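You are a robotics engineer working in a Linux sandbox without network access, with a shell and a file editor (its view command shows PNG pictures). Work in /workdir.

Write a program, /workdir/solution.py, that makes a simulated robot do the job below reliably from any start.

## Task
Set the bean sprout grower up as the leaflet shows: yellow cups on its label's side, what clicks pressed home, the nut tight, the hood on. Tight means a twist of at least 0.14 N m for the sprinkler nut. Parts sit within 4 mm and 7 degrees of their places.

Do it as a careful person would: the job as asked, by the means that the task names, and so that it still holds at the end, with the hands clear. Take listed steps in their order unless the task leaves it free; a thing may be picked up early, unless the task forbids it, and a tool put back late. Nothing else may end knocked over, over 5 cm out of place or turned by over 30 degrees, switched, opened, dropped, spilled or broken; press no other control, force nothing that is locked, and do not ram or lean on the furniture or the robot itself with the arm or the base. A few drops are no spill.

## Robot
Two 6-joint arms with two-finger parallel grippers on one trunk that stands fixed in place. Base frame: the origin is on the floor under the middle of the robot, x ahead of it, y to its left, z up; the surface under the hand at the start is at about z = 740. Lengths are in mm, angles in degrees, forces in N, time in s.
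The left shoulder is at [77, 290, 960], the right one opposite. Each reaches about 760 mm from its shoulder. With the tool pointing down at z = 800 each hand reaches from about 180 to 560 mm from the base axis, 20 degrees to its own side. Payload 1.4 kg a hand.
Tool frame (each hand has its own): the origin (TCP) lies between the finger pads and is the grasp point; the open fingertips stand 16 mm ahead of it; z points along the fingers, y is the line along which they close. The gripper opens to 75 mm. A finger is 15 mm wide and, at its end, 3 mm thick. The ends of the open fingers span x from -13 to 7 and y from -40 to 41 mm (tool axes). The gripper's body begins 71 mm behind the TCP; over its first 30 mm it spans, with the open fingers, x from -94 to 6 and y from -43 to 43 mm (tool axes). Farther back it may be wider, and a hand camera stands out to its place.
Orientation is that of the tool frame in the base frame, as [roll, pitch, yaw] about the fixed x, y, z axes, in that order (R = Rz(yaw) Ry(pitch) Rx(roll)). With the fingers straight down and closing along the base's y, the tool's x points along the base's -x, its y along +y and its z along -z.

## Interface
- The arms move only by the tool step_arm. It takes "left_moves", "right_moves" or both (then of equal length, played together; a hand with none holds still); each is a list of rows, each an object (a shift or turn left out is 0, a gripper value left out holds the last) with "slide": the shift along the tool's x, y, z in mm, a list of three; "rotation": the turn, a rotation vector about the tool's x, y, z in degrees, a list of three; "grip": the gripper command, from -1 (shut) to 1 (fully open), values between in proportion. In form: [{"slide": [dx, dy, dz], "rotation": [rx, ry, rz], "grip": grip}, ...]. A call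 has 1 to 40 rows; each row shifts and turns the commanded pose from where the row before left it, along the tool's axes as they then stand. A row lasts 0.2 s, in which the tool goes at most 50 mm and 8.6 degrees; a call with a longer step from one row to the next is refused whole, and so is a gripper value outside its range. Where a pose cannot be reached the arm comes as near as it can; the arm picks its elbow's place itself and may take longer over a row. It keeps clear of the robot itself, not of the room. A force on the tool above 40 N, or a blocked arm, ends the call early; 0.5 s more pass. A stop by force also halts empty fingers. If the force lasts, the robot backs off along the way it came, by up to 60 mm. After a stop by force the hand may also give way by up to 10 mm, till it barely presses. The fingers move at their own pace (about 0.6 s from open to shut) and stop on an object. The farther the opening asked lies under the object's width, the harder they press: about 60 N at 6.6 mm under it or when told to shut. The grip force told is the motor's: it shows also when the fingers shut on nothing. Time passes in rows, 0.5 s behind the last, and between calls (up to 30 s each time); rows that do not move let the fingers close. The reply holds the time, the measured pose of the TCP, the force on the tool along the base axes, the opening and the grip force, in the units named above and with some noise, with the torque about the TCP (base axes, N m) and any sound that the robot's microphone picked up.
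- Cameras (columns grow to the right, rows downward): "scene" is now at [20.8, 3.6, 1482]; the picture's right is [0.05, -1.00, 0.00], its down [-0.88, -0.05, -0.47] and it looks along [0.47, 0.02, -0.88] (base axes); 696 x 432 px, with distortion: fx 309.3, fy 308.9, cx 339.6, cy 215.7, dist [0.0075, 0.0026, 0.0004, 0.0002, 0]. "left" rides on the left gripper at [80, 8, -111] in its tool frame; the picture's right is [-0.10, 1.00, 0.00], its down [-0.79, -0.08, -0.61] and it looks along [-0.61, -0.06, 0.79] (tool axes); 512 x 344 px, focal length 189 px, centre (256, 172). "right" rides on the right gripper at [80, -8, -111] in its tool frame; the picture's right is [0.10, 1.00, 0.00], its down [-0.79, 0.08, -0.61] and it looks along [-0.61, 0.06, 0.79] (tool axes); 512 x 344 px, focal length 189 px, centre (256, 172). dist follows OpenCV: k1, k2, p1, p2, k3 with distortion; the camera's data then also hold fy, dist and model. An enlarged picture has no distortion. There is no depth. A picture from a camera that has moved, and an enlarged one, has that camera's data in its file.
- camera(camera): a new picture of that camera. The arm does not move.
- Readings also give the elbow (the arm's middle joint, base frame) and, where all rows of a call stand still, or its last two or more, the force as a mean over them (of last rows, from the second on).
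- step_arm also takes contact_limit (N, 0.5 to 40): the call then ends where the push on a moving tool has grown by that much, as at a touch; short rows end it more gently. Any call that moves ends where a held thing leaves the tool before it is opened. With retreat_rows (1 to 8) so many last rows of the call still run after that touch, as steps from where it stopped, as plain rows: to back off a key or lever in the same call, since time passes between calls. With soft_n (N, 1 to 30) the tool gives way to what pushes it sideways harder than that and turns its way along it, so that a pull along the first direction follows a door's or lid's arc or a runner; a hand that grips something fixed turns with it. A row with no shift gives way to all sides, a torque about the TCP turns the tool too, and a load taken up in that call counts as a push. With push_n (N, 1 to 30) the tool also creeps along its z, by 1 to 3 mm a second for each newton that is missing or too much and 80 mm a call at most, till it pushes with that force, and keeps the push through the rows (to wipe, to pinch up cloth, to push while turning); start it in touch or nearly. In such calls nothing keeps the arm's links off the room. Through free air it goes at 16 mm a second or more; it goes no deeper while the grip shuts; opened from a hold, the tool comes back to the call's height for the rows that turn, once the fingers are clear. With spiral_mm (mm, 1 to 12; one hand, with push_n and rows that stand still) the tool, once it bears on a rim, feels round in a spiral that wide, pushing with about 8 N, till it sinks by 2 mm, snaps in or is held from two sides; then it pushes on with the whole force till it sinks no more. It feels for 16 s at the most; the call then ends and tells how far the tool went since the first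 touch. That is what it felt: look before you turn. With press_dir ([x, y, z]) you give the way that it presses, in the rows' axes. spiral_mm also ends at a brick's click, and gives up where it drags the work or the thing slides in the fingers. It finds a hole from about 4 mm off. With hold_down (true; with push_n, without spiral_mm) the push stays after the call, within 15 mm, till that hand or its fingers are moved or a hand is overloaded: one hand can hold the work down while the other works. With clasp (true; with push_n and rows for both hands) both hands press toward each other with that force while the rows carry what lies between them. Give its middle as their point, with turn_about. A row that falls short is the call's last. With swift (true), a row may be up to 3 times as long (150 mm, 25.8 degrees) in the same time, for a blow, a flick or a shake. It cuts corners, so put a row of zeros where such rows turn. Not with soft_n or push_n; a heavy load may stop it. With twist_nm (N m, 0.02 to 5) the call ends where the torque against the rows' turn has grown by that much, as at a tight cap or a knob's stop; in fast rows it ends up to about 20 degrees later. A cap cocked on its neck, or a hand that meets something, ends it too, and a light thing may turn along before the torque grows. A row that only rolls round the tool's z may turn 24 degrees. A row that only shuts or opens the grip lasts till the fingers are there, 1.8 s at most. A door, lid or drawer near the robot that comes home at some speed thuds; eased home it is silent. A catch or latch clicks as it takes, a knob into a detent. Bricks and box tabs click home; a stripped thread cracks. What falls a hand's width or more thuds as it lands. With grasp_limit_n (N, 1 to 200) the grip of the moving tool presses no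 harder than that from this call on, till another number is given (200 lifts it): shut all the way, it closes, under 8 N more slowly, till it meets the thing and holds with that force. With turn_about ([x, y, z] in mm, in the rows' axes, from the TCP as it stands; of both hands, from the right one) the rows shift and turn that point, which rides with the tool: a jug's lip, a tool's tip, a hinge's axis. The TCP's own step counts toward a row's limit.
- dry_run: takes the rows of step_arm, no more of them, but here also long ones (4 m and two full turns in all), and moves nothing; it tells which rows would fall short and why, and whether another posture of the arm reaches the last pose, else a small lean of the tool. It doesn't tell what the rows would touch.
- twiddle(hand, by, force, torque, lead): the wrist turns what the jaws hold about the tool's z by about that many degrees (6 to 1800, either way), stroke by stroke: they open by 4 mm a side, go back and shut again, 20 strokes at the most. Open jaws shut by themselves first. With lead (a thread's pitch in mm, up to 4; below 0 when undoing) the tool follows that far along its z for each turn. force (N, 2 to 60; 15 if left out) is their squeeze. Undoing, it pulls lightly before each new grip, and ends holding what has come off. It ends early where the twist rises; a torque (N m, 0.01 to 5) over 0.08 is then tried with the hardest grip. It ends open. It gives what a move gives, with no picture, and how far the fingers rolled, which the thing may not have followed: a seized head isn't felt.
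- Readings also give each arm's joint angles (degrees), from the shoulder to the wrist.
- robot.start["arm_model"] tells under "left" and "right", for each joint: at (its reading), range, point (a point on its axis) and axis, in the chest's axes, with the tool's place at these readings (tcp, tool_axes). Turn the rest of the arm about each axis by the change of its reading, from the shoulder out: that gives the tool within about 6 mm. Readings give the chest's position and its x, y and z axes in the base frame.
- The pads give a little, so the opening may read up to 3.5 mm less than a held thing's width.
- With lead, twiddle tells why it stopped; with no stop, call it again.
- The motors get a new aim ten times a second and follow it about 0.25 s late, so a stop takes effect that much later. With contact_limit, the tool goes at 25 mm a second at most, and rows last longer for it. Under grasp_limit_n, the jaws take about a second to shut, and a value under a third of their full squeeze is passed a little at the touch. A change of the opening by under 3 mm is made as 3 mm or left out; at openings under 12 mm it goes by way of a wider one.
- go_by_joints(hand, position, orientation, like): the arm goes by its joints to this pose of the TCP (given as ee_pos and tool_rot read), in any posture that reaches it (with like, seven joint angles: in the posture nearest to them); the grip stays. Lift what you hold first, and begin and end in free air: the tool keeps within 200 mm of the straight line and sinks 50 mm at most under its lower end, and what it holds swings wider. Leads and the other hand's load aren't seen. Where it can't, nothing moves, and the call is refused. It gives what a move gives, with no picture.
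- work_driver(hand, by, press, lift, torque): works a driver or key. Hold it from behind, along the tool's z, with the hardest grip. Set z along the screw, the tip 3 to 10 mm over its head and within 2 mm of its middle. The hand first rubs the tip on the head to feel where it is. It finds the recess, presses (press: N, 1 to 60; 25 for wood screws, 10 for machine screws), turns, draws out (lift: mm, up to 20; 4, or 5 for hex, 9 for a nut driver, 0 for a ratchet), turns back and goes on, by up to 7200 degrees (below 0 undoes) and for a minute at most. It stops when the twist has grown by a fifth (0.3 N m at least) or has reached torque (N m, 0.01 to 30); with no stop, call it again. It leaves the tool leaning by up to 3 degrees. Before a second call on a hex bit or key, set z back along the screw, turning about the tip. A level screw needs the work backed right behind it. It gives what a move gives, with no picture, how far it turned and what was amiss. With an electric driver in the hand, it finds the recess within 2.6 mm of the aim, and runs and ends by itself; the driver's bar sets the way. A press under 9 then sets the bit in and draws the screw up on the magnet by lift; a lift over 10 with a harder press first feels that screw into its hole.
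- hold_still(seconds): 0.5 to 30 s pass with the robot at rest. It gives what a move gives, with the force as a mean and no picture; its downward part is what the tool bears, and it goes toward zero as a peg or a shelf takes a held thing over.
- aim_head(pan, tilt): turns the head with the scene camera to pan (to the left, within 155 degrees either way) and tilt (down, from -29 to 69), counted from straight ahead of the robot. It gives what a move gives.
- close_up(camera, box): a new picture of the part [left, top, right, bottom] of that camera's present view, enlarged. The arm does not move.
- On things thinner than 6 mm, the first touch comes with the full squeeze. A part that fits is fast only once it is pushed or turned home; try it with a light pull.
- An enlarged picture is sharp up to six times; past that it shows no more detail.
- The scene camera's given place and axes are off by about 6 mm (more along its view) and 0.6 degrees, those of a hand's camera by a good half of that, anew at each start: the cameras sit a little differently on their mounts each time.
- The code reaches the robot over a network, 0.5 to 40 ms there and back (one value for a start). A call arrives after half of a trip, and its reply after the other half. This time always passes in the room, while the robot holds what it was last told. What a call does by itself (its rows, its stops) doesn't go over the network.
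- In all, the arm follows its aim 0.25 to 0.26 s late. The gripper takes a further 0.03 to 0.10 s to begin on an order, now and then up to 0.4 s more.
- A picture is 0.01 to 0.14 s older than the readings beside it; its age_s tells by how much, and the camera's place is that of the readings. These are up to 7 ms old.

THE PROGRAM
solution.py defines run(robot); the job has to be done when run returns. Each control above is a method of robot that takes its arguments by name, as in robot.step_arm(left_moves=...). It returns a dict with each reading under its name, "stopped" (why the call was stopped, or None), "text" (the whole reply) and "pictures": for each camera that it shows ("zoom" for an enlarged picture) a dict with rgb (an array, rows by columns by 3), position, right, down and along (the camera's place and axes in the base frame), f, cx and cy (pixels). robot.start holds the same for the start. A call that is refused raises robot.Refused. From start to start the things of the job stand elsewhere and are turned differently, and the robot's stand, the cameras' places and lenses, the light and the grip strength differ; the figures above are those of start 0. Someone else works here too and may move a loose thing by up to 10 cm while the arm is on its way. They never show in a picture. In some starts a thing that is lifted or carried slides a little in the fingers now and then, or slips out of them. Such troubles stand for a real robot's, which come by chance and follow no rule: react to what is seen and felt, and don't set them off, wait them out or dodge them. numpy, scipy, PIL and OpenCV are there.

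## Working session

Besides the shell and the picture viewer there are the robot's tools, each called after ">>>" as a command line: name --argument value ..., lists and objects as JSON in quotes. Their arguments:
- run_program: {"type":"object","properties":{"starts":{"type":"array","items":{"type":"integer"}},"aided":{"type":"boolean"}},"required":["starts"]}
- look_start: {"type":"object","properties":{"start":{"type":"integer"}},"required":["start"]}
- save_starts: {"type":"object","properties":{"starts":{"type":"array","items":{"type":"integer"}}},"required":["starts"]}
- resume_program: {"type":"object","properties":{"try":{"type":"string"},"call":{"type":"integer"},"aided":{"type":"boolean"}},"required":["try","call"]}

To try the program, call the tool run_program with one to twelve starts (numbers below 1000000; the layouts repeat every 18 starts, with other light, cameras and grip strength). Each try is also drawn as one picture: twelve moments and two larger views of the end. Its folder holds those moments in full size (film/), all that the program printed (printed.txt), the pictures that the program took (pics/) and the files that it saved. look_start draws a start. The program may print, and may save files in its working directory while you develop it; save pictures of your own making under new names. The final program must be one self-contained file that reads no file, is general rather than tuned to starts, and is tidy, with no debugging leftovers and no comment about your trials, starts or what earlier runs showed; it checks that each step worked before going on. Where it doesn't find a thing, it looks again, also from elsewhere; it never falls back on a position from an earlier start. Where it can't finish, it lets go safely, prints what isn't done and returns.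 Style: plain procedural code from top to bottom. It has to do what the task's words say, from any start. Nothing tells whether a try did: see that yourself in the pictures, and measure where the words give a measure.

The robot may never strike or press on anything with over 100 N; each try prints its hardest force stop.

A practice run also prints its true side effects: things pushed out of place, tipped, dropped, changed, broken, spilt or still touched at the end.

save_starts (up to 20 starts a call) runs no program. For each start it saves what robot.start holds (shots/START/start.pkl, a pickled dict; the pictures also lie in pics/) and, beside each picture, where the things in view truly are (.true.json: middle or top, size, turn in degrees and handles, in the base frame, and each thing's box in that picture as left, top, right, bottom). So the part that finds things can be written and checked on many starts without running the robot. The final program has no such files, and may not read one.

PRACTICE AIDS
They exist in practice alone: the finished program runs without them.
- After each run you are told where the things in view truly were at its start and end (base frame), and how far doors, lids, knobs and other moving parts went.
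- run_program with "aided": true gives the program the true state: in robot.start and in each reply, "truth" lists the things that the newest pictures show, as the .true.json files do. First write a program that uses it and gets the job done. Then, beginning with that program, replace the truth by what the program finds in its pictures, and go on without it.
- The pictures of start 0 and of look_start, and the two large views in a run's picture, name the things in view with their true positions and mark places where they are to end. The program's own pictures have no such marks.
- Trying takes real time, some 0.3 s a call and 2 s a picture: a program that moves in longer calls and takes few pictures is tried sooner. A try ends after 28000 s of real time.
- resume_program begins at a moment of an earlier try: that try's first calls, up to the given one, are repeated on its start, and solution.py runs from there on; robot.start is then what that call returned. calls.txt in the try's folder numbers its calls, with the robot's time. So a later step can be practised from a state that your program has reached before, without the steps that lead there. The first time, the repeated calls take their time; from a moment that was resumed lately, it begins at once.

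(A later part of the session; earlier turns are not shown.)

```bash
cd /workdir && ls && wc -l src/*.py solution.py && cat build.sh && cat dev/hooks.py && cat dev/tr.sh && ls runs | tail -20
```

```text
build.sh
dev
pics
runs
shots
solution.py
src
src_v1
src_v2
start0
   118 src/1_kin.py
   248 src/2_vis.py
   122 src/3_parts.py
   264 src/4_arm.py
   144 src/5_look.py
   334 src/6_survey.py
   619 src/7_job.py
  1925 solution.py
  3774 total
#!/bin/sh
# usage: build.sh [extra python appended]
cd /workdir
cat src/1_kin.py src/2_vis.py src/3_parts.py src/4_arm.py src/5_look.py src/6_survey.py src/7_job.py dev/hooks.py > solution.py
echo "STOP = ${STOP:-99}" >> solution.py
for f in "$@"; do cat $f >> solution.py; done
python3 -c "import solution"
if [ -n "$STATE" ]; then echo "STATE = '$(base64 -w0 $STATE)'" >> solution.py; fi

# ================================================================ development hooks
import pickle, time
np.set_printoptions(precision=2, suppress=True, linewidth=200)
DEV = dict(n=0, calls=0, t=0, fits=[])
def note(*a):
    with open('trace.txt', 'a') as f: print('[%d %.0fs]' % (DEV['calls'], DEV['t']), *a, file=f)
def begin_log(robot):
    for name in ('step_arm', 'go_by_joints', 'close_up', 'camera', 'aim_head', 'hold_still', 'twiddle'):
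        def wrap(f):
            def g(**k):
                DEV['calls'] += 1
                r = f(**k)
                if 'truth' in r: DEV['truth'] = r['truth']
                return r
            return g
        setattr(robot, name, wrap(getattr(robot, name)))
def log_reply(arm, control, reply):
    DEV['t'] = reply['t']; DEV['reply'] = reply
    if reply['t'] > LIMIT: raise TimeUp()
    extra = [l for l in reply['text'].split('\n') if l.split(':')[0] not in reply and 'joints allow' not in l and l.strip()]
    if np.abs(arm['q'] - arm['aim']).max() > 8 and control == 'step_arm':
        note('LAG', arm['q'], arm['aim'], [l for l in reply['text'].split('\n') if not l.startswith(('left', 'right', 'chest', 'head'))], reply[arm['hand'] + '_wrist_force'])
    known = ('t', 'stopped', 'text', 'pictures', 'truth', 'chest position', 'chest axes', 'head pan, tilt')
    extra += ['%s=%s' % kv for kv in reply.items() if kv[0] not in known and not kv[0].startswith(('left', 'right'))]
    extra = [e for e in extra if not e.startswith(('stops so far', 'stopped in'))]
    if reply['stopped'] or extra: note('REPLY', control, reply['stopped'], extra)
def where(arm, seat, tag):
    D = inv(seat) @ tool(arm) @ inv(arm['grip']); r = DEV['reply']; h = arm['hand']
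    note(tag, D[:3, 3], rotvec(D[:3, :3]), 'F', r[h + '_wrist_force'], 'w', arm['width'])
def show(tag, view, items, blockers, score, *more):
    DEV['n'] += 1
    im = np.ascontiguousarray((255 * (view['rgb'] / 255.) ** 0.7).astype(np.uint8)[..., ::-1])
    for shape, T in items:
        p, _ = edge_points(view, shape, T, blockers, 250)
        for u in pixels(view, apply(inv(view['pose']) @ T, p)):
            cv2.circle(im, tuple(np.round(u * 16).astype(int).tolist()), 8, (255, 255, 0), -1, cv2.LINE_AA, 4)
    cv2.imwrite('v%03d_%s.jpg' % (DEV['n'], tag), im)
    note('v%03d' % DEV['n'], tag, '%.2f' % score, *more)
    with open('fits.pkl', 'ab') as f:
        pickle.dump(dict(n=DEV['n'], tag=tag, call=DEV['calls'], pose=view['pose'], T=items[0][1], score=score,
                         things={k: (t['kind'], t['pose'], t['fitted']) for k, t in THINGS.items()},
                         arms={h: dict(tool=tool(a), width=a['width'], q=a['q'], held=a['held'] and a['held']['name']) for h, a in ARMS.items()},
                         f=view['f'], centre=view['centre']), f)
def checkpoint(name, done):
    state = dict(calls=DEV['calls'], things=THINGS, done=done, heard=HEARD, scene={k: v if k != 'lens' else dict({a: v[a] for a in ('f', 'size', 'centre', 'pose', 'grey')}, tone=v['tone'].clip(0, 255).astype(np.uint8)) for k, v in SCENE.items() if k != 'robot'},
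                 arms={h: {k: (v if k != 'lens' else {a: v[a] for a in ('f', 'size', 'centre')}) for k, v in a.items() if k != 'robot'} for h, a in ARMS.items()})
    pickle.dump(state, open('state_%04d_%s.pkl' % (DEV['calls'], name.replace(' ', '_')), 'wb'))
    note('checkpoint', name)
STATE = None
def resume(robot, done):
    if STATE is None: return False
    import base64
    s = pickle.loads(base64.b64decode(STATE)); THINGS.update(s['things']); SCENE.update(s['scene']); SCENE['robot'] = robot; done.update(s['done']); SCENE['lens']['tone'] = np.float32(SCENE['lens']['tone']); DEV['calls'] = s['calls']
    for h, a in s['arms'].items(): ARMS[h] = dict(a, robot=robot)
    if 'robot' not in THINGS: THINGS['robot'] = dict(name='robot', kind='robot', pose=frame(), fitted=False)
    for t in THINGS.values(): t['solids'] = SOLIDS.get(t['kind'], t.get('solids'))
    return True
def truth_nut(robot, gap, skew):
    d = {t['name'][-5:]: t['yaw'] for t in DEV.get('truth', []) if any(k in t['name'] for k in ('nut', 'cross', 'tank', 'riser'))}
    note('gap %.2f skew %.1f' % (gap, skew), d, 'rel', (d.get('r nut', 0) - d.get(' pipe', 0) + 180) % 360 - 180)

NAMES = {'cup deck': 'deck', 'soybean cup': 'yellow cup', 'mung bean cup': 'green cup', 'bean weight': 'weight', 'sprinkler cross': 'cross','smoked hood': 'hood', 'drain cap': 'cap', 'water pump': 'pump', 'riser pipe': 'riser', 'sprinkler nut': 'nut'}
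def report(robot):
    note('stock', 'missing', missing(), '; '.join('%s %s %.0f' % (k, centre(t).round().astype(int).tolist(), tilt(t['pose'])) for k, t in THINGS.items() if t['name'] in KIT))
_new_arm = new_arm
def new_arm(robot, hand):
    return _new_arm(robot, hand) if STATE is None else None

LIMIT = 1650
class TimeUp(Exception): pass
_run = run
def run(robot):
    try: _run(robot)
    except TimeUp: print('dev time limit')
#!/bin/sh
# tr.sh run pattern-from [lines] : compact trace
f=$(ls -d runs/$1*)/trace.txt
awk -v p="$2" 'index($0,p){on=1} on' $f | grep -v -E "${X:-chi |travel |\] miss |\] line |\] press |checkpoint}" | sed -E 's/ +/ /g; s/\[ /[/g; s/np.float64//g' | cut -c1-${W:-170} | head -${3:-40}
028_start1
029_start16
029_start2
029_start4
029_start7
030_start16
031_start16
032_start16
033_start16
034_start16
035_start16
036_start16
037_start0
037_start16
037_start2
037_start4
037_start6
037_start9
038_start4
039_start9
```

```bash
cd /workdir && cat src/1_kin.py src/4_arm.py
```

```text
import numpy as np
import cv2
from scipy.spatial.transform import Rotation

# ---------------------------------------------------------------- poses (mm, degrees)

def turn(axis, deg):
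    """Rotation matrices about x, y or z (axis 0, 1, 2), for one angle or an array of them."""
    a = np.radians(np.asarray(deg, float))
    R = np.zeros(a.shape + (3, 3))
    i, j = (axis + 1) % 3, (axis + 2) % 3
    R[..., axis, axis] = 1
    R[..., i, i] = R[..., j, j] = np.cos(a)
    R[..., j, i] = np.sin(a)
    R[..., i, j] = -np.sin(a)
    return R


def frame(p=(0, 0, 0), R=np.eye(3)):
    p, R = np.asarray(p, float), np.asarray(R, float)
    T = np.zeros(np.broadcast_shapes(p.shape[:-1], R.shape[:-2]) + (4, 4))
    T[..., :3, :3], T[..., :3, 3], T[..., 3, 3] = R, p, 1
    return T


def inv(T):
    return np.linalg.inv(T)


def apply(T, points):
    return np.asarray(points, float) @ T[:3, :3].T + T[:3, 3]


def unit(v):
    v = np.asarray(v, float)
    return v / np.maximum(np.linalg.norm(v, axis=-1, keepdims=True), 1e-12)


def rotvec(R):
    return Rotation.from_matrix(R).as_rotvec(degrees=True)


def rotmat(w):
    return Rotation.from_rotvec(np.array(w, float), degrees=True).as_matrix()


def shifted(T, d):
    return frame(T[..., :3, 3] + d, T[..., :3, :3])


def between(A, B, shares):
    """Poses on the straight way from A to B."""
    s = np.asarray(shares, float)[:, None]
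    w = rotvec(A[:3, :3].T @ B[:3, :3])
    return frame(A[:3, 3] + s * (B[:3, 3] - A[:3, 3]), A[:3, :3] @ rotmat(s * w))


def tool_pose(p, yaw, lean):
    """Fingers down and closing level; lean > 0 tips them away from the hand's camera."""
    return frame(p, turn(2, yaw) @ turn(1, 180 - np.asarray(lean, float)))


# ---------------------------------------------------------------- the arms' kinematics

SIDE = {'left': 1, 'right': -1}
UPPER_ARM, FOREARM, WRIST_DROP = 264.0, np.array([245.0, 0, 60.0]), 74.0
WRIST_TO_TCP = np.array([43.8, 0, 166.25])
JOINT_LOW = np.array([-140, -88, 2, -88, -88, -118.0])
JOINT_HIGH = np.array([140, 118, 175, 88, 88, 118.0])


def shoulder(hand):
    return np.array([60.2, 0.1 + 300 * SIDE[hand], 960.0])


def chain(hand, q):
    """The tool's pose, and a point on and the direction of each joint's axis."""
    q = np.asarray(q, float)
    R1 = turn(2, q[..., 0])
    R4 = R1 @ turn(1, q[..., 1] + q[..., 2] + q[..., 3] - 180)
    R5 = R4 @ turn(0, q[..., 4])
    R = R5 @ turn(2, q[..., 5]) @ turn(1, 180)
    p2 = shoulder(hand) + 20 * R1[..., 0]
    p3 = p2 + UPPER_ARM * (R1 @ turn(1, q[..., 1]))[..., 2]
    p4 = p3 + R1 @ turn(1, q[..., 1] + q[..., 2] - 90) @ FOREARM
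    p5 = p4 - WRIST_DROP * R4[..., 2]
    points = np.stack([shoulder(hand) + 0 * p2, p2, p3, p4, p5, p5], -2)
    axes = np.stack([R1[..., 2], R1[..., 1], R1[..., 1], R1[..., 1], R4[..., 0], R5[..., 2]], -2)
    return frame(p5 + R @ WRIST_TO_TCP, R), points, axes


def forward(hand, q):
    return chain(hand, q)[0]


def jacobian(hand, q, point):
    """Motion of a point that rides with the tool (mm) and the tool's turn (rad), per radian of each joint."""
    _, points, axes = chain(hand, q)
    return np.vstack([np.cross(axes, point - points).T, axes.T])


def inverse(hand, T):
    """Joint angles for tool poses, and how much farther the arm could stretch (below 0: out of reach)."""
    R = T[..., :3, :3] @ turn(1, 180)
    w = T[..., :3, 3] - T[..., :3, :3] @ WRIST_TO_TCP - shoulder(hand)
    q1 = np.degrees(np.arctan2(w[..., 1], w[..., 0]))
    R = turn(2, -q1) @ R
    pitch = np.arctan2(R[..., 0, 2], R[..., 2, 2])
    q5 = np.degrees(np.arcsin(np.clip(-R[..., 1, 2], -1, 1)))
    q6 = np.degrees(np.arctan2(R[..., 1, 0], R[..., 1, 1]))
    out = np.hypot(w[..., 0], w[..., 1]) - 20 + WRIST_DROP * np.sin(pitch)
    up = w[..., 2] + WRIST_DROP * np.cos(pitch)
    fore, span = np.linalg.norm(FOREARM), np.hypot(out, up)
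    bend = np.arccos(np.clip((span ** 2 - UPPER_ARM ** 2 - fore ** 2) / (2 * UPPER_ARM * fore), -1, 1))
    q2 = np.degrees(np.arctan2(out, up) - np.arctan2(fore * np.sin(bend), UPPER_ARM + fore * np.cos(bend)))
    q3 = np.degrees(bend + np.arctan2(FOREARM[2], FOREARM[0]))
    return np.stack([q1, q2, q3, np.degrees(pitch) + 180 - q2 - q3, q5, q6], -1), UPPER_ARM + fore - span


# ---------------------------------------------------------------- moving the soft arms

ARMS, THINGS, SCENE, HEARD = {}, {}, {}, []
STIFFNESS = np.array([80, 80, 80, 10, 10, 10.0])     # N m per radian
MOST_SAG = np.array([0.3, 1.2, 1.2, 1.2, 0.6, 0.5])     # degrees
UP = np.array([0, 0, 1.0])


class Trouble(Exception):
    """A step did not go as it should."""


def told_pose(reply, hand):
    return frame(reply[hand + '_ee_pos'], Rotation.from_euler('xyz', reply[hand + '_tool_rot'], degrees=True).as_matrix())


def new_arm(robot, hand):
    """q: joints as read; aim: as ordered; sag and band: middle and half width of the lag that friction leaves;
    bias: what the readings of the joints and the arm's place are off by, and spread its covariance."""
    T, view = told_pose(robot.start, hand), make_view(robot.start['pictures'][hand])
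    q, mount = inverse(hand, T)[0], inv(T) @ view['pose']
    return dict(robot=robot, hand=hand, q=q, aim=q, width=robot.start[hand + '_width'], held=None, grip=None, ready=False, astray=True,
                sag=np.array([0, -0.2, -0.1, 0, 0, 0]), band=np.array([0.2, 1.3, 0.62, 0.75, 0.55, 0.6]),
                bias=np.zeros(9), spread=np.diag(np.square([1.2, 1.2, 1.2, 2.2, 2.2, 3.5, 6, 6, 4])),
                told_mount=mount, mount=mount, mount_score=0.5, lens=view)


def tool(arm, q=None):
    """Where the tool truly is, at the present or other joint readings."""
    return shifted(forward(arm['hand'], (arm['q'] if q is None else q) + arm['bias'][:6]), arm['bias'][6:])


def joints(arm, T):
    """The joint readings that bring the tool to these poses or next to them, and the room that is left
    (degrees to a joint's limit; 2 mm of stretch count as one)."""
    q, stretch = inverse(arm['hand'], shifted(T, -arm['bias'][6:]))
    q = q - arm['bias'][:6]
    room = np.minimum(np.minimum(q - JOINT_LOW, JOINT_HIGH - q).min(-1), stretch / 2 - 4)
    return np.clip(q + np.maximum(24 - q[..., 2:3], 0) * [0, -0.5, 1, -0.5, 0, 0], JOINT_LOW, JOINT_HIGH), room


def rates(arm, point, q=None):
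    """How a point that rides with the tool moves (mm) and the tool turns (degrees), per degree of each joint."""
    J = jacobian(arm['hand'], (arm['q'] if q is None else q) + arm['bias'][:6], point - arm['bias'][6:])
    return np.vstack([np.radians(J[:3]), J[3:]])


def order(arm, control, **arguments):
    try:
        reply = getattr(arm['robot'], control)(**arguments)
    except arm['robot'].Refused as refusal:
        arm['astray'] = True
        raise Trouble('%s was refused: %s' % (control, refusal))
    for each in ARMS.values():
        each['q'] = inverse(each['hand'], told_pose(reply, each['hand']))[0]
        each['width'], each['twist'] = reply[each['hand'] + '_width'], reply[each['hand'] + '_moment'][2]
        each['squeeze'] = reply[each['hand'] + '_finger_force']
    HEARD.extend(word for word in ('pop', 'snap', 'click') if word in str(reply.get('heard')))
    log_reply(arm, control, reply)  #D
    return reply


def relax(arm):
    """Set the arm's aim to where it is. Close to its own body the robot refuses that, and the arm stays astray."""
    arm['aim'] = arm['q'] + arm['sag']
    T = forward(arm['hand'], arm['aim'])
    try:
        order(arm, 'go_by_joints', hand=arm['hand'], position=T[:3, 3].tolist(),
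              orientation=Rotation.from_matrix(T[:3, :3]).as_euler('xyz', degrees=True).tolist())
        arm['astray'] = False
    except Trouble as trouble:
        print('The %s arm stays astray: %s' % (arm['hand'], trouble))


def send(arm, aims, width=None, pressing=False, **how):
    """Order the joints through these aims, and the fingers to a width."""
    rows, pose = [], forward(arm['hand'], arm['aim'])
    for aim in aims:
        step = inv(pose) @ forward(arm['hand'], aim)
        elbow_pace = np.clip((min(aim[2], arm['aim'][2]) - 15) / 6.5, 1.5, 12)      # a stretched arm swings when hurried
        count = 1 + int(max(np.linalg.norm(step[:3, 3]) / 44, np.linalg.norm(rotvec(step[:3, :3])) / 7.6,
                            abs(aim[2] - arm['aim'][2]) / elbow_pace))
        for T in forward(arm['hand'], np.linspace(arm['aim'], aim, count + 1)[1:]):
            step, pose = (inv(pose) @ T).round(9), T
            rows.append(dict(slide=step[:3, 3].tolist(), rotation=rotvec(step[:3, :3]).tolist()))
        arm['aim'] = aim
    if width is not None:
        rows[0]['grip'] = float(np.clip(width / 37.5 - 1, -1, 1))
    # the robot's guard cuts short, without a word, an order that comes too near its body
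    arm['astray'] |= gaps(forward(arm['hand'], aims), hand_balls(arm['hand'], arm['width']), named('robot')).min() < 4
    for k in range(0, len(rows), 40):
        reply = order(arm, 'step_arm', **{arm['hand'] + '_moves': rows[k:k + 40]}, **how)
        if reply['stopped']:
            relax(arm)
            if pressing:
                break
            raise Trouble('the %s arm was stopped: %s' % (arm['hand'], reply['stopped']))
    if not pressing and (np.abs(arm['q'] - arm['aim']) > [5, 5, 5, 9, 9, 9]).any():
        relax(arm)
        raise Trouble('the %s arm fell short' % arm['hand'])


def clicked():
    """Whether the last sound was that of a part going home."""
    return HEARD[-1:] in (['snap'], ['click'])


def learn_lag(arm, way):
    miss = np.clip(arm['aim'] - arm['q'] - arm['sag'] - way * arm['band'], -1.5, 1.5) * np.abs(way) * (not arm['astray'])
    arm['sag'] = np.clip(arm['sag'] + miss * np.where(np.abs(miss) > 0.35, 0.7, 0.35), -MOST_SAG, MOST_SAG)
    arm['band'] = np.maximum(arm['band'] + 0.1 * np.clip(miss, -0.3, 0.3) * way, 0.1)


def glide(arm, path, rest=2, width=None, free=True):
    """Take the joints along a path, each ordered ahead by its lag. free: nothing is touched at the end."""
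    q, ahead, aims, run = arm['q'], arm['aim'] - arm['q'], [], np.zeros(6)
    for goal in path:
        way = np.sign(goal - q) * (np.abs(goal - q) > 0.02)
        ahead = np.where(way != 0, arm['sag'] + way * arm['band'], ahead)
        run = np.where(way * run < 0, 0, run) + goal - q
        aims.append(goal + ahead)
        q = goal
    send(arm, aims + aims[-1:] * rest, width)
    if free:
        learn_lag(arm, np.sign(run) * (np.abs(run) > 0.6))


def straight(arm, T, stride=12, **how):
    """Move the tool along a straight line, stride mm a row."""
    here = tool(arm)
    step = inv(here) @ T
    count = 1 + int(max(np.linalg.norm(step[:3, 3]) / stride, np.linalg.norm(rotvec(step[:3, :3])) / 5))
    path, room = joints(arm, between(here, T, np.arange(1, count + 1) / count))
    if room.min() < -10:
        raise Trouble('out of the %s arm\'s reach' % arm['hand'])
    glide(arm, path, **how)


def settle(arm, T, tolerance=1.5):
    """Move the tool to a pose, and again where the pads come to rest too far off it."""
    for _ in range(4):
        straight(arm, T, 6)
        miss = apply(inv(T) @ tool(arm), [0, 0, 9]) - [0, 0, 9]
        note('miss', miss)  #D
        if np.abs(miss).max() < tolerance:
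            return


def nudge(arm, step):
    """Turn some joints by a little while the others rest; a very small turn gets a run-up, to slide and not stick."""
    way, before, middle = np.sign(step), arm['q'], arm['q'] + arm['sag']
    small = way * (np.abs(step) < 0.45)
    run_up = [middle - small * (arm['band'] + 0.5)] * 2 if small.any() else []
    send(arm, run_up + [middle + step + way * arm['band']] * 4)
    learn_lag(arm, np.where(way != 0, way, np.sign(arm['q'] - before) * (np.abs(arm['q'] - before) > 0.3)))


def press(arm, point, force):
    """Push straight down through a point that rides with the tool; a force of 0 takes the push off."""
    wind = np.degrees(np.degrees(rates(arm, point)[2]) * -force / 1000 / STIFFNESS)
    aim = arm['q'] + arm['sag'] + wind + np.clip(4 * wind, -arm['band'], arm['band'])
    send(arm, list(np.linspace(arm['aim'], aim, 4)[1:]) + [aim], pressing=True)


def feel_in(arm):
    """Feel round in a spiral until the held part sinks, and push it on."""
    down = -tool(arm)[2, :3]
    order(arm, 'step_arm', **{arm['hand'] + '_moves': [{}] * 5}, push_n=12, spiral_mm=4, press_dir=down.tolist())
    relax(arm)


def set_fingers(arm, width, squeeze=200):
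    send(arm, [arm['aim']], width, grasp_limit_n=squeeze)


# ---------------------------------------------------------------- finding a way

def in_the_way(arm, *leave_out):
    return [t for t in THINGS.values() if t['kind'] != 'robot' and not any(t is other for other in (arm['held'], *leave_out))]


def clearance(arm, poses, balls, things):
    """For each pose the gaps to the things and, last, to the robot's body as its guard reckons it from the readings."""
    as_read = forward(arm['hand'], joints(arm, poses)[0])
    return np.c_[gaps(poses, balls, things), gaps(as_read, balls, named('robot')) - 6]


def load_balls(arm):
    balls = hand_balls(arm['hand'], arm['width'])
    if arm['held'] is None:
        return balls
    load = part_balls(arm['held']['kind'])
    return np.vstack([balls, np.c_[apply(inv(arm['grip']), load[:, :3]), load[:, 3]]])


def backed_off(arm, T):
    """Joint angles for the pose itself, for poses above it and nearer the shoulder, and with the shoulder raised."""
    inward = np.r_[unit(shoulder(arm['hand'])[:2] - T[:2, 3]), 0]
    q, room = joints(arm, shifted(T, np.array([up * UP + back * inward for up in (0, 35, 70, 110, 150, 200)
                                                for back in (0, 50, 120, -50)])))
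    return np.vstack([q[:1], q[1:][room[1:] > 2], q[0] - np.outer([6, 11, 17], np.eye(6)[1])])


def spaced(arm, corners, stride):
    """Joint angles along the corners, the tool at most stride mm and a few degrees from one to the next."""
    poses, path = tool(arm, np.array(corners)), []
    for a, b, A, B in zip(corners, corners[1:], poses, poses[1:]):
        count = max(np.linalg.norm(B[:3, 3] - A[:3, 3]) / stride, np.linalg.norm(rotvec(A[:3, :3].T @ B[:3, :3])) / 7,
                    np.abs(b - a).max() / 9)
        path += list(np.linspace(a, b, int(np.ceil(count)) + 1)[1:])
    return np.array([corners[0]] + path)


def travel(arm, T, width=None, margin=22):
    """Take the tool to a pose by the shortest of some ways that keep clear of everything."""
    goal, room = joints(arm, T)
    if room < -10:
        raise Trouble('out of the %s arm\'s reach' % arm['hand'])
    balls, things = load_balls(arm), in_the_way(arm)
    if width is not None:
        balls = np.vstack([balls, hand_balls(arm['hand'], width)])
    ends = np.array([tool(arm), T])
    end_gaps = clearance(arm, ends, balls, things)

    def shortfall(a, b):
        poses = tool(arm, spaced(arm, [a, b], 16))
        away = np.linalg.norm(poses[:, None, :3, 3] - ends[:, :3, 3], axis=2)
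        wanted = np.minimum((end_gaps + 0.3 * away[..., None] - 2).min(1), margin)
        return max(0, (wanted - clearance(arm, poses, balls, things)).max())

    outs, ins = backed_off(arm, ends[0]), backed_off(arm, T)
    out_points, in_points = tool(arm, outs)[:, :3, 3], tool(arm, ins)[:, :3, 3]
    length = (np.linalg.norm(out_points - ends[0, :3, 3], axis=1)[:, None] + np.linalg.norm(in_points - T[:3, 3], axis=1)
              + np.linalg.norm(out_points[:, None] - in_points, axis=2))
    lack = np.maximum.outer([shortfall(arm['q'], q) for q in outs], [shortfall(q, goal) for q in ins])
    best, best_cost = None, np.inf
    for k in np.argsort(length + 60 * lack, axis=None)[:150]:
        i, j = np.unravel_index(k, length.shape)
        if length[i, j] + 60 * lack[i, j] >= best_cost:
            break
        lack[i, j] = max(lack[i, j], shortfall(outs[i], ins[j]))
        if length[i, j] + 60 * lack[i, j] < best_cost:
            best, best_cost = (i, j), length[i, j] + 60 * lack[i, j]
    note('travel', arm['hand'], T[:3, 3], 'len %.0f lack %.1f' % (length[best], lack[best]))  #D
    if lack[best] > margin - 6:
        raise Trouble('no free way for the %s arm' % arm['hand'])
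    path = spaced(arm, [arm['q'], outs[best[0]], ins[best[1]], goal], 40 if arm['held'] is None else 28)
    arm['sag'] = arm['sag'] / 2
    glide(arm, [*path[1:-1], *(goal + share * (path[-2:][0] - goal) for share in (0.4, 0.12, 0))], width=width, free=False)
    if arm['astray']:
        relax(arm)


def park(arm):
    T = tool_pose([230, 480 * SIDE[arm['hand']], 1020], 0, 0)
    if np.linalg.norm(tool(arm)[:3, 3] - T[:3, 3]) > 40:
        travel(arm, T)


def park_others(arm):
    for other in ARMS.values():
        if other is not arm:
            park(other)
```

```bash
cd /workdir && cat src/7_job.py | head -330
```

```text
# ---------------------------------------------------------------- choosing a grip

LEANS = np.arange(-35, 56, 5)
SPARE = 14          # how much wider than a part the fingers open


def grip_pose(kind, yaw, lean, raised=0):
    """The tool's pose in the part's frame, with the lowest corner of the fingertips at the part's tip height."""
    part, lean = PARTS[kind], np.asarray(lean, float)
    c, s = np.cos(np.radians(lean)), np.sin(np.radians(lean))
    height = part['tips'] + raised + np.max([(z - 9) * c + x * s for x, z in ((4.2, 16), (6, 11), (-7, 16), (-22, -4))], 0)
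    at = np.stack([part['out'] + 0 * height, 0 * height, height], -1)
    return frame(R=turn(2, yaw)) @ tool_pose(at, 0, lean) @ frame([0, 0, -9])


def awkwardness(arm, poses, lift, width, things):
    """How ill each tool pose suits, with the way back along the fingers and a lift (inf: it cannot be done)."""
    ways = [poses, poses @ frame([0, 0, -40]), shifted(poses, lift * UP)]
    q, room = joints(arm, np.array(ways))
    q, room = q[0], room.min(0)
    cost = 0.3 * np.maximum(16 - room, 0) ** 2 + (q[..., 4] / 14) ** 2 + (q[..., 5] / 35) ** 2
    cost = np.where(room > 2, cost + np.maximum(-SIDE[arm['hand']] * q[..., 0] - 45, 0) ** 2 / 20, np.inf)
    able = np.isfinite(cost)
    if able.any():
        gap = np.min([clearance(arm, T[able], hand_balls(arm['hand'], width), things) for T in ways], 0)
        lines_of_sight = np.concatenate([np.linspace([0, 0, 9, 20], [80, 0, z, 0], 12) for z in (-111, -151)])
        clear = (gap.min(1) > 0.3) & (gaps(poses[able], lines_of_sight, named('robot'))[:, 0] > 0)
        cost[able] += np.where(clear, (np.maximum(12 - gap, 0) ** 2).sum(1), np.inf)
    return cost


def choose_grip(arm, thing, seat, rise):
    """The best grip for taking a thing to its seat: its cost, the grip, and the seat turned to suit the arm."""
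    part = PARTS[thing['kind']]
    yaws = np.arange(0, 360, 6 if part['facets'] == 36 else 5)
    off_its_peg = thing['kind'] == 'cross' and thing['pose'][2, 3] < BOARD + 4
    grips = grip_pose(thing['kind'], yaws, LEANS[:, None], 2.5 * off_its_peg)
    others, width = in_the_way(arm, thing), part['width'] + SPARE
    take = awkwardness(arm, thing['pose'] @ grips, part['free'] + 8, width, others + [thing])
    take[:, yaws % part['facets'] != 0] = np.inf
    put = awkwardness(arm, seat @ grips, rise, width, others + [dict(thing, pose=seat)])
    same = (yaws[:, None] - yaws) % part['repeat'] == 0
    cost = np.where(same, take[:, :, None] + put[:, None], np.inf) + (((LEANS - 22) / 5) ** 2)[:, None, None]
    lean, at_take, at_put = np.unravel_index(cost.argmin(), cost.shape)
    note('grip', arm['hand'], thing['name'], 'lean', LEANS[lean], 'yaw', yaws[at_take], yaws[at_put], 'cost %.0f %.0f %.0f' % (cost.min(), take[lean, at_take], put[lean, at_put]))  #D
    return cost.min(), grips[lean, at_take], yaws[at_put] - yaws[at_take]


# ---------------------------------------------------------------- taking and fitting a part

def take(arm, thing, grip):
    """Grip a part and lift it. Gives False where it is not as expected, so that a new plan is needed."""
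    part, shape = PARTS[thing['kind']], SHAPES[thing['kind']]
    width, slant = min(part['width'] + SPARE, 75), 1 if tilt(thing['pose']) < 1 else 4
    park_others(arm)
    travel(arm, thing['pose'] @ grip @ frame([0, 0, -40]), width)
    doubt = [3, 3, 4 if thing['kind'] == 'cross' or slant > 1 else 1.5, slant, slant, 2]
    T = sight(arm, hand_view(arm, outline(thing), 22), shape, thing['pose'], doubt, screens(arm, thing), 0.42, 35)
    if T is None:
        seek_again(arm, thing)
        return False
    thing['pose'] = T
    if joints(arm, T @ grip)[1] < 0 or clearance(arm, (T @ grip)[None], hand_balls(arm['hand'], width), [])[0, -1] < -2:
        return False
    settle(arm, T @ grip @ frame([0, 0, -6]), 4)
    view = hand_view(arm, outline(thing), 6)
    T, score, _ = locate(view, shape, [thing['pose']], 5, [1.5, 1.5, 1.5, 0.5, 0.5, 0.7], screens(arm, thing), 1)
    show('near', view, [(shape, T)], screens(arm, thing), score, (inv(thing['pose']) @ T)[:3, 3], (inv(T @ grip) @ tool(arm))[:3, 3])  #D
    if score < 0.3:
        raise Trouble('the %s is not between the fingers' % thing['name'])
    thing['pose'] = T
    settle(arm, T @ grip)
    set_fingers(arm, 0, part['squeeze'])
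    note('width', arm['width'])  #D
    if not part['width'] - 8 < arm['width'] < part['width'] + 2.5:
        set_fingers(arm, width)
        raise Trouble('the fingers did not close on the %s' % thing['name'])
    seen = inv(tool(arm)) @ thing['pose']
    pads = apply(seen, grip[:3, 3] + 9 * grip[:3, 2])
    square_on = rotmat(np.degrees(np.cross(seen[:3, :3] @ grip[:3, 1] if part['facets'] > 5 else
                                           unit(np.array([0, 1, 0]) - seen[:3, 2] * seen[1, 2]), [0, 1, 0])))
    arm['held'], arm['grip'], arm['taken'] = thing, inv(frame(pads * [1, 0, 1], square_on) @ frame(-pads) @ seen), tool(arm)
    straight(arm, shifted(tool(arm), (part['free'] + 8) * (T[:3, 2] if tilt(T) < 8 else UP)), 8)
    check_load(arm)
    return True


def seek_again(arm, thing):
    forget(thing)
    look_about(arm, 0.5)
    if thing['name'] in missing():
        raise Trouble('the %s is not where it was' % thing['name'])


def let_go(arm):
    thing = arm['held']
    thing['pose'] = tool(arm) @ inv(arm['grip'])
    arm['held'] = None
    set_fingers(arm, min(PARTS[thing['kind']]['width'] + SPARE, 75))
    straight(arm, tool(arm) @ frame([0, 0, -40]))


def put_down(arm, T):
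    """Lower the tool to a pose at which what it holds stands on something, and let go."""
    travel(arm, shifted(T, (PARTS[arm['held']['kind']]['free'] + 12) * UP))
    straight(arm, shifted(T, -5 * UP), 5, free=False)
    press(arm, apply(tool(arm), [0, 0, 9]), 0)
    let_go(arm)


def free_spots(thing):
    """Places on the board or the table with room for a part and the fingers."""
    view, board, radius = SCENE['lens'], THINGS['board'], np.linalg.norm(part_balls(thing['kind'])[:, :2], axis=1).max()
    spots = lattice(range(240, 640, 30), range(-600, 601, 30), BOARD)
    inside = ([170, 410] - np.abs(apply(inv(board['pose']), spots)[:, :2])).min(1)
    spots[inside < 0, 2] = TABLE
    others = [t for t in THINGS.values() if t is not thing and t['kind'] not in ('table', 'board')]
    room = gaps(frame(spots + 8 * UP), np.zeros((1, 4)), others).min(1)
    plain = sample(view, painted(view, 'ground'), spots[:, None] + ring(radius + 20, 0, 16))[0].mean(1) > 0.85
    good = plain & (np.abs(inside) > radius + 12) & (room > radius + 20)
    return spots[good], np.maximum(radius + 50 - room[good], 0) + np.maximum(radius + 35 - np.abs(inside[good]), 0)


def choose_move(arm, thing):
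    """The best way to stand a part up within easy reach, or else to lay it down on the way there: cost, grip, tool pose."""
    part, (spots, cramped) = PARTS[thing['kind']], free_spots(thing)
    out = (spots - shoulder(arm['hand']))[:, :2]
    cramped = cramped + (np.maximum(np.abs(np.linalg.norm(out, axis=1) - 330) - 50, 0) / 10) ** 2
    near = np.argsort(cramped)[:36]
    yaws, leans, width = np.arange(0, 360, part['facets']), np.arange(-180, 180, 5), min(part['width'] + SPARE, 75)
    slants = {s: s * s / 10 for s in ((0,) if thing['kind'] == 'riser' else (-20, -10, 0, 10, 20))}
    if tilt(thing['pose']) > 45:
        slants.update({side * s: (300 if tilt(thing['pose']) < 135 else 100) + (s - 90) ** 2 / 10 for s in (80, 90, 100, 110) for side in (1, -1)})
    headings = np.degrees(np.arctan2(out[near, 1], out[near, 0])) + np.array([-40, 0, 40])[:, None]
    others, balls, best = in_the_way(arm, thing), part_balls(thing['kind']), (np.inf, None, None)
    for depth in (9, 12):
        grips = frame(R=turn(2, yaws)) @ tool_pose([part['out'], 0, part['waist']], 0, leans[:, None]) @ frame([0, 0, -depth])
        poses, take_cost = thing['pose'] @ grips, np.full(grips.shape[:2], np.inf)
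        sensible = (poses[..., 2, 2] < -0.5) & (np.abs(poses[..., 2, 1]) < 0.4)
        take_cost[sensible] = awkwardness(arm, poses[sensible], part['free'] + 8, width, others + [thing]) + 5 * (depth - 9)
        for lean, costs, row in zip(leans, take_cost, grips):
            for slant, penalty in slants.items():
                lean_down = (lean - slant + 180) % 360 - 180
                if costs.min() + penalty < best[0] and -45 <= lean_down <= 60 and len(near):
                    held = tool_pose([0, 0, 0], 0, lean_down) @ inv(row[costs.argmin()])
                    offset = apply(held, [0, 0, half_height(thing['kind'])]) * [1, 1, 0] + (apply(held, balls[:, :3])[:, 2].min() - 2) * UP
                    downs = frame(spots[near], turn(2, headings)) @ tool_pose(-offset, 0, lean_down)
                    cost = costs.min() + penalty + cramped[near] + awkwardness(arm, downs, 25, width, others)
                    if abs(slant) > 45:     # the grip that will stand it up has to be possible there, too
                        next_grip = tool_pose([0, 0, part['width'] / 2 + 3], 0, -30 if slant > 0 else 40) @ frame([0, 0, -12])
                        cost += awkwardness(arm, frame(spots[near], turn(2, headings)) @ next_grip, 25, width, others)
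                    if cost.min() < best[0]:
                        best = cost.min(), row[costs.argmin()], downs.reshape(-1, 4, 4)[cost.argmin()]
                        DEV['move'] = (lean, slant, lean_down, depth, costs.min())  #D
    note('move', arm['hand'], thing['name'], '%.0f' % best[0], DEV.pop('move', None), None if best[2] is None else best[2][:3, 3])  #D
    return best


def restage(things):
    """Move one of some parts that no single grip takes to the seat."""
    plans = [(*choose_move(arm, thing), arm, thing) for thing in things for arm in ARMS.values()]
    cost, grip, down, arm, thing = min(plans, key=lambda plan: plan[0])
    if not np.isfinite(cost):
        raise Trouble('no hand can take the %s' % thing['name'])
    if take(arm, thing, grip):
        goal = down @ inv(grip) @ arm['grip']
        put_down(arm, frame(goal[:3, 3], down[:3, :3]))
        seek_again(arm, thing)


def landing(arm, tip, height):
    """The joints and the place of a point on the tool, once the shoulder alone has lowered it to a height."""
    q = arm['q'].copy()
    for _ in range(3):
        point = apply(tool(arm, q), tip)
        q[1] += (height - point[2]) / rates(arm, point, q)[2, 1]
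    return q, point


def line_up(arm, mouth, play):
    """Trim the wrist until lowering the shoulder would bring the part's foot onto the mouth."""
    tip = inv(arm['grip'])[:3, 3]
    for _ in range(12):
        q, point = landing(arm, tip, mouth[2])
        miss = (mouth - point)[:2]
        note('line', miss, 'gap %.1f' % (apply(tool(arm), tip)[2] - mouth[2]))  #D
        if np.linalg.norm(miss) < play:
            return
        J = rates(arm, point, q)
        J = J[:2] - np.outer(J[:2, 1], J[2] / J[2, 1])
        step = np.zeros(6)
        step[[3, 4]] = np.linalg.solve(J[:, [3, 4]], miss)
        if abs(step[4]) < 0.3:
            step[4], step[[3, 5]] = 0, np.linalg.solve(J[:, [3, 5]], miss)
        nudge(arm, np.clip(step, -2, 2) * (np.abs(step) * np.linalg.norm(J, axis=0) > 0.55 * play))


def poise(arm, seat, height, drop):
    """Bring the part to where the shoulder alone lowers it, by drop mm, to this height over its seat."""
    over = seat @ frame([0, 0, height])
    q = joints(arm, over @ arm['grip'])[0]
    q[1] += drop / rates(arm, over[:3, 3], q)[2, 1]
    straight(arm, tool(arm, q), 8)


def lower(arm, height):
    """Lower the part's foot to a height by the shoulder alone, so that the other joints' friction holds them."""
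    aim = landing(arm, inv(arm['grip'])[:3, 3], height)[0] + arm['sag'] + np.eye(6)[1] * arm['band']
    send(arm, list(np.linspace(arm['q'] + arm['sag'], aim, 5)) + [aim])


def height_over(arm, seat):
    return (inv(seat) @ tool(arm) @ inv(arm['grip']))[2, 3]


def look_at_work(arm, base):
    """Find the base and the held part afresh. The deck is found together with the riser that stands in it."""
    group = [base] + [t for t in fitted() if (base['kind'], t['kind']) == ('deck', 'riser')]
    wide, near = sight_grower(arm, outline(base), 10), check_load(arm)
    shape, blockers, doubt = shape_of(group), screens(arm, *group), [1, 1, 0.5, 0.3, 0.3, 0.5]
    T = locate(wide, shape, [base['pose']], 3, doubt, blockers, 1, 3)[0]
    T, score, info = refine([wide, near], shape, T, doubt, blockers, (4, 3, 3, 2, 2))
    show('base', wide, [(shape, T)], blockers, score, (inv(base['pose']) @ T)[:3, 3], rotvec((inv(base['pose']) @ T)[:3, :3]), np.sqrt(np.diag(np.linalg.inv(info + 1e-2 * np.eye(6)))))  #D
    if base['kind'] in ('deck', 'cross') and score > 0.45:
        off = inv(base['pose']) @ T
        move_along(group, base['pose'] @ levelled(off, 0))
    return T


def press_home(arm, most):
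    """Press what the fingers hold down, harder and harder till it clicks, and ease off."""
    for force in (3, 6, 10, 15, 20, 25, 30):
        if force <= most and not clicked():
            press(arm, apply(tool(arm), [0, 0, 9]), force)
            note('press', force, tool(arm)[:3, 3])  #D
    press(arm, apply(tool(arm), [0, 0, 9]), 0)


def centre_up(arm, base, place):
    """Shift a part that has play on its seat to the middle."""
    for _ in range(3):
        seat = look_at_work(arm, base) @ place
        note('centre', (inv(seat) @ arm['held']['pose'])[:3, 3])  #D
        if np.linalg.norm((inv(seat) @ arm['held']['pose'])[:2, 3]) < 1.4:
            return
        poise(arm, seat, 0, 4)
        line_up(arm, seat[:3, 3], 0.7)
        lower(arm, seat[2, 3] - 3)
        press(arm, seat[:3, 3], 0)


def insert(arm, base, place):
    """Bring the held part into its place, which is given in the frame of the base."""
    thing = arm['held']
    kind, entry = thing['kind'], PARTS[thing['kind']]['entry']
    travel(arm, base['pose'] @ place @ frame([0, 0, entry + 22]) @ arm['grip'])
    check_load(arm)
    sight_grower(arm, outline(THINGS['tank']))
    for farther in (0, 0, -1.2, 1.2, -2.4, 2.4):        # along the camera's view, where it judges least well
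        goal = base['pose'] @ place @ arm['grip']
        if gaps(goal[None], hand_balls(arm['hand'], arm['width']), in_the_way(arm)).min() < -1.5:
            raise Trouble('the %s has slid too far in the fingers' % thing['name'])
        HEARD.clear()
        poise(arm, base['pose'] @ place, entry, 6.5)
        seat = look_at_work(arm, base) @ place
        mouth = apply(seat, [0, 0, entry])
        line_up(arm, mouth + farther * unit((mouth - (tool(arm) @ arm['mount'])[:3, 3]) * [1, 1, 0]), PARTS[kind]['play'])
        lower(arm, mouth[2] - 9)
        where(arm, seat, 'lowered')  #D
        if height_over(arm, seat) > entry - 4:
            press_home(arm, 3)
            where(arm, seat, 'pushed')  #D
        if height_over(arm, seat) > entry - 3 and not clicked() and kind != 'nut':
            feel_in(arm)
            where(arm, seat, 'felt')  #D
        if height_over(arm, seat) > entry - 3 and not clicked():
            continue
        if not clicked():
            straight(arm, seat @ frame([0, 0, -2]) @ arm['grip'], 6, free=False)
            where(arm, seat, 'down')  #D
        if height_over(arm, seat) > 6 and not clicked():
            feel_in(arm)
            where(arm, seat, 'felt')  #D
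        press_home(arm, 30 if kind in CLICKING else 3)
        where(arm, seat, 'eased')  #D
        if clicked() if kind in CLICKING else height_over(arm, seat) < 4:
            if kind in ('deck', 'cup'):
                centre_up(arm, base, place)
            return
    raise Trouble('the %s does not go in' % thing['name'])


def seated(view, kind, seat, blockers, reach=6):
    """The pose of a part, if the view shows it on its seat."""
    depths, yaws = ((0, -4, -7.5), (0, 9, 18, 27)) if kind == 'nut' else ((0,), (0,))
    guesses = [seat @ frame([0, 0, z], turn(2, yaw)) for z in depths for yaw in yaws]
    T, score, _ = locate(view, SHAPES[kind], guesses, reach, [2, 2, 3, 1.5, 1.5, 3], blockers)
    off = inv(seat) @ T
    heights = apply(off, ring(SOLIDS[kind][0][4], 0, 8))[:, 2]
    show('placed', view, [(SHAPES[kind], T)], blockers, score, off[:3, 3], rotvec(off[:3, :3]))  #D
    if score > 0.38 and np.linalg.norm(off[:2, 3]) < 3.8 and heights.max() < 4.5 and heights.min() > min(depths) - 6:
        yaw = heading(off) if kind in ('deck', 'cross', 'nut', 'hood') else 0
        return seat @ frame(off[:3, 3] * [kind != 'riser', kind != 'riser', kind == 'nut'], turn(2, yaw))


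def fit(name, base, place):
    """Take the handiest loose part of this name to its seat. Gives the part, or None if it only got nearer to that."""
    kind, loose = name.split()[-1], [t for t in named(name) if not t['fitted']]
    if not loose:
        raise Trouble('no %s is found' % name)
    rise = PARTS[kind]['entry'] + (110 if kind == 'hood' else 22)
    plans = [(*choose_grip(arm, thing, base['pose'] @ place, rise), arm, thing) for thing in loose for arm in ARMS.values()]
    cost, grip, yaw, arm, thing = min(plans, key=lambda plan: plan[0])
    if not np.isfinite(cost):
        return restage(loose)
    if not take(arm, thing, grip):
        return None
    SCENE['may be seated'] = True
    if kind == 'hood':
        cover(arm, base['pose'] @ place @ frame(R=turn(2, yaw)))
        let_go(arm)
        view, blockers = grower_view(np.concatenate([hand_faces(arm), faces_of([thing])])), hand_faces(arm)
    else:
        insert(arm, base, place @ frame(R=turn(2, yaw)))
        let_go(arm)
        view = hand_view(arm, outline(thing), 25)
        view['pose'] = sight_grower(arm, outline(THINGS['tank']))['pose']
        blockers = np.zeros((0, 3, 3))
    T = seated(view, kind, base['pose'] @ place, np.concatenate([blockers, screens(arm, thing)]))
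```

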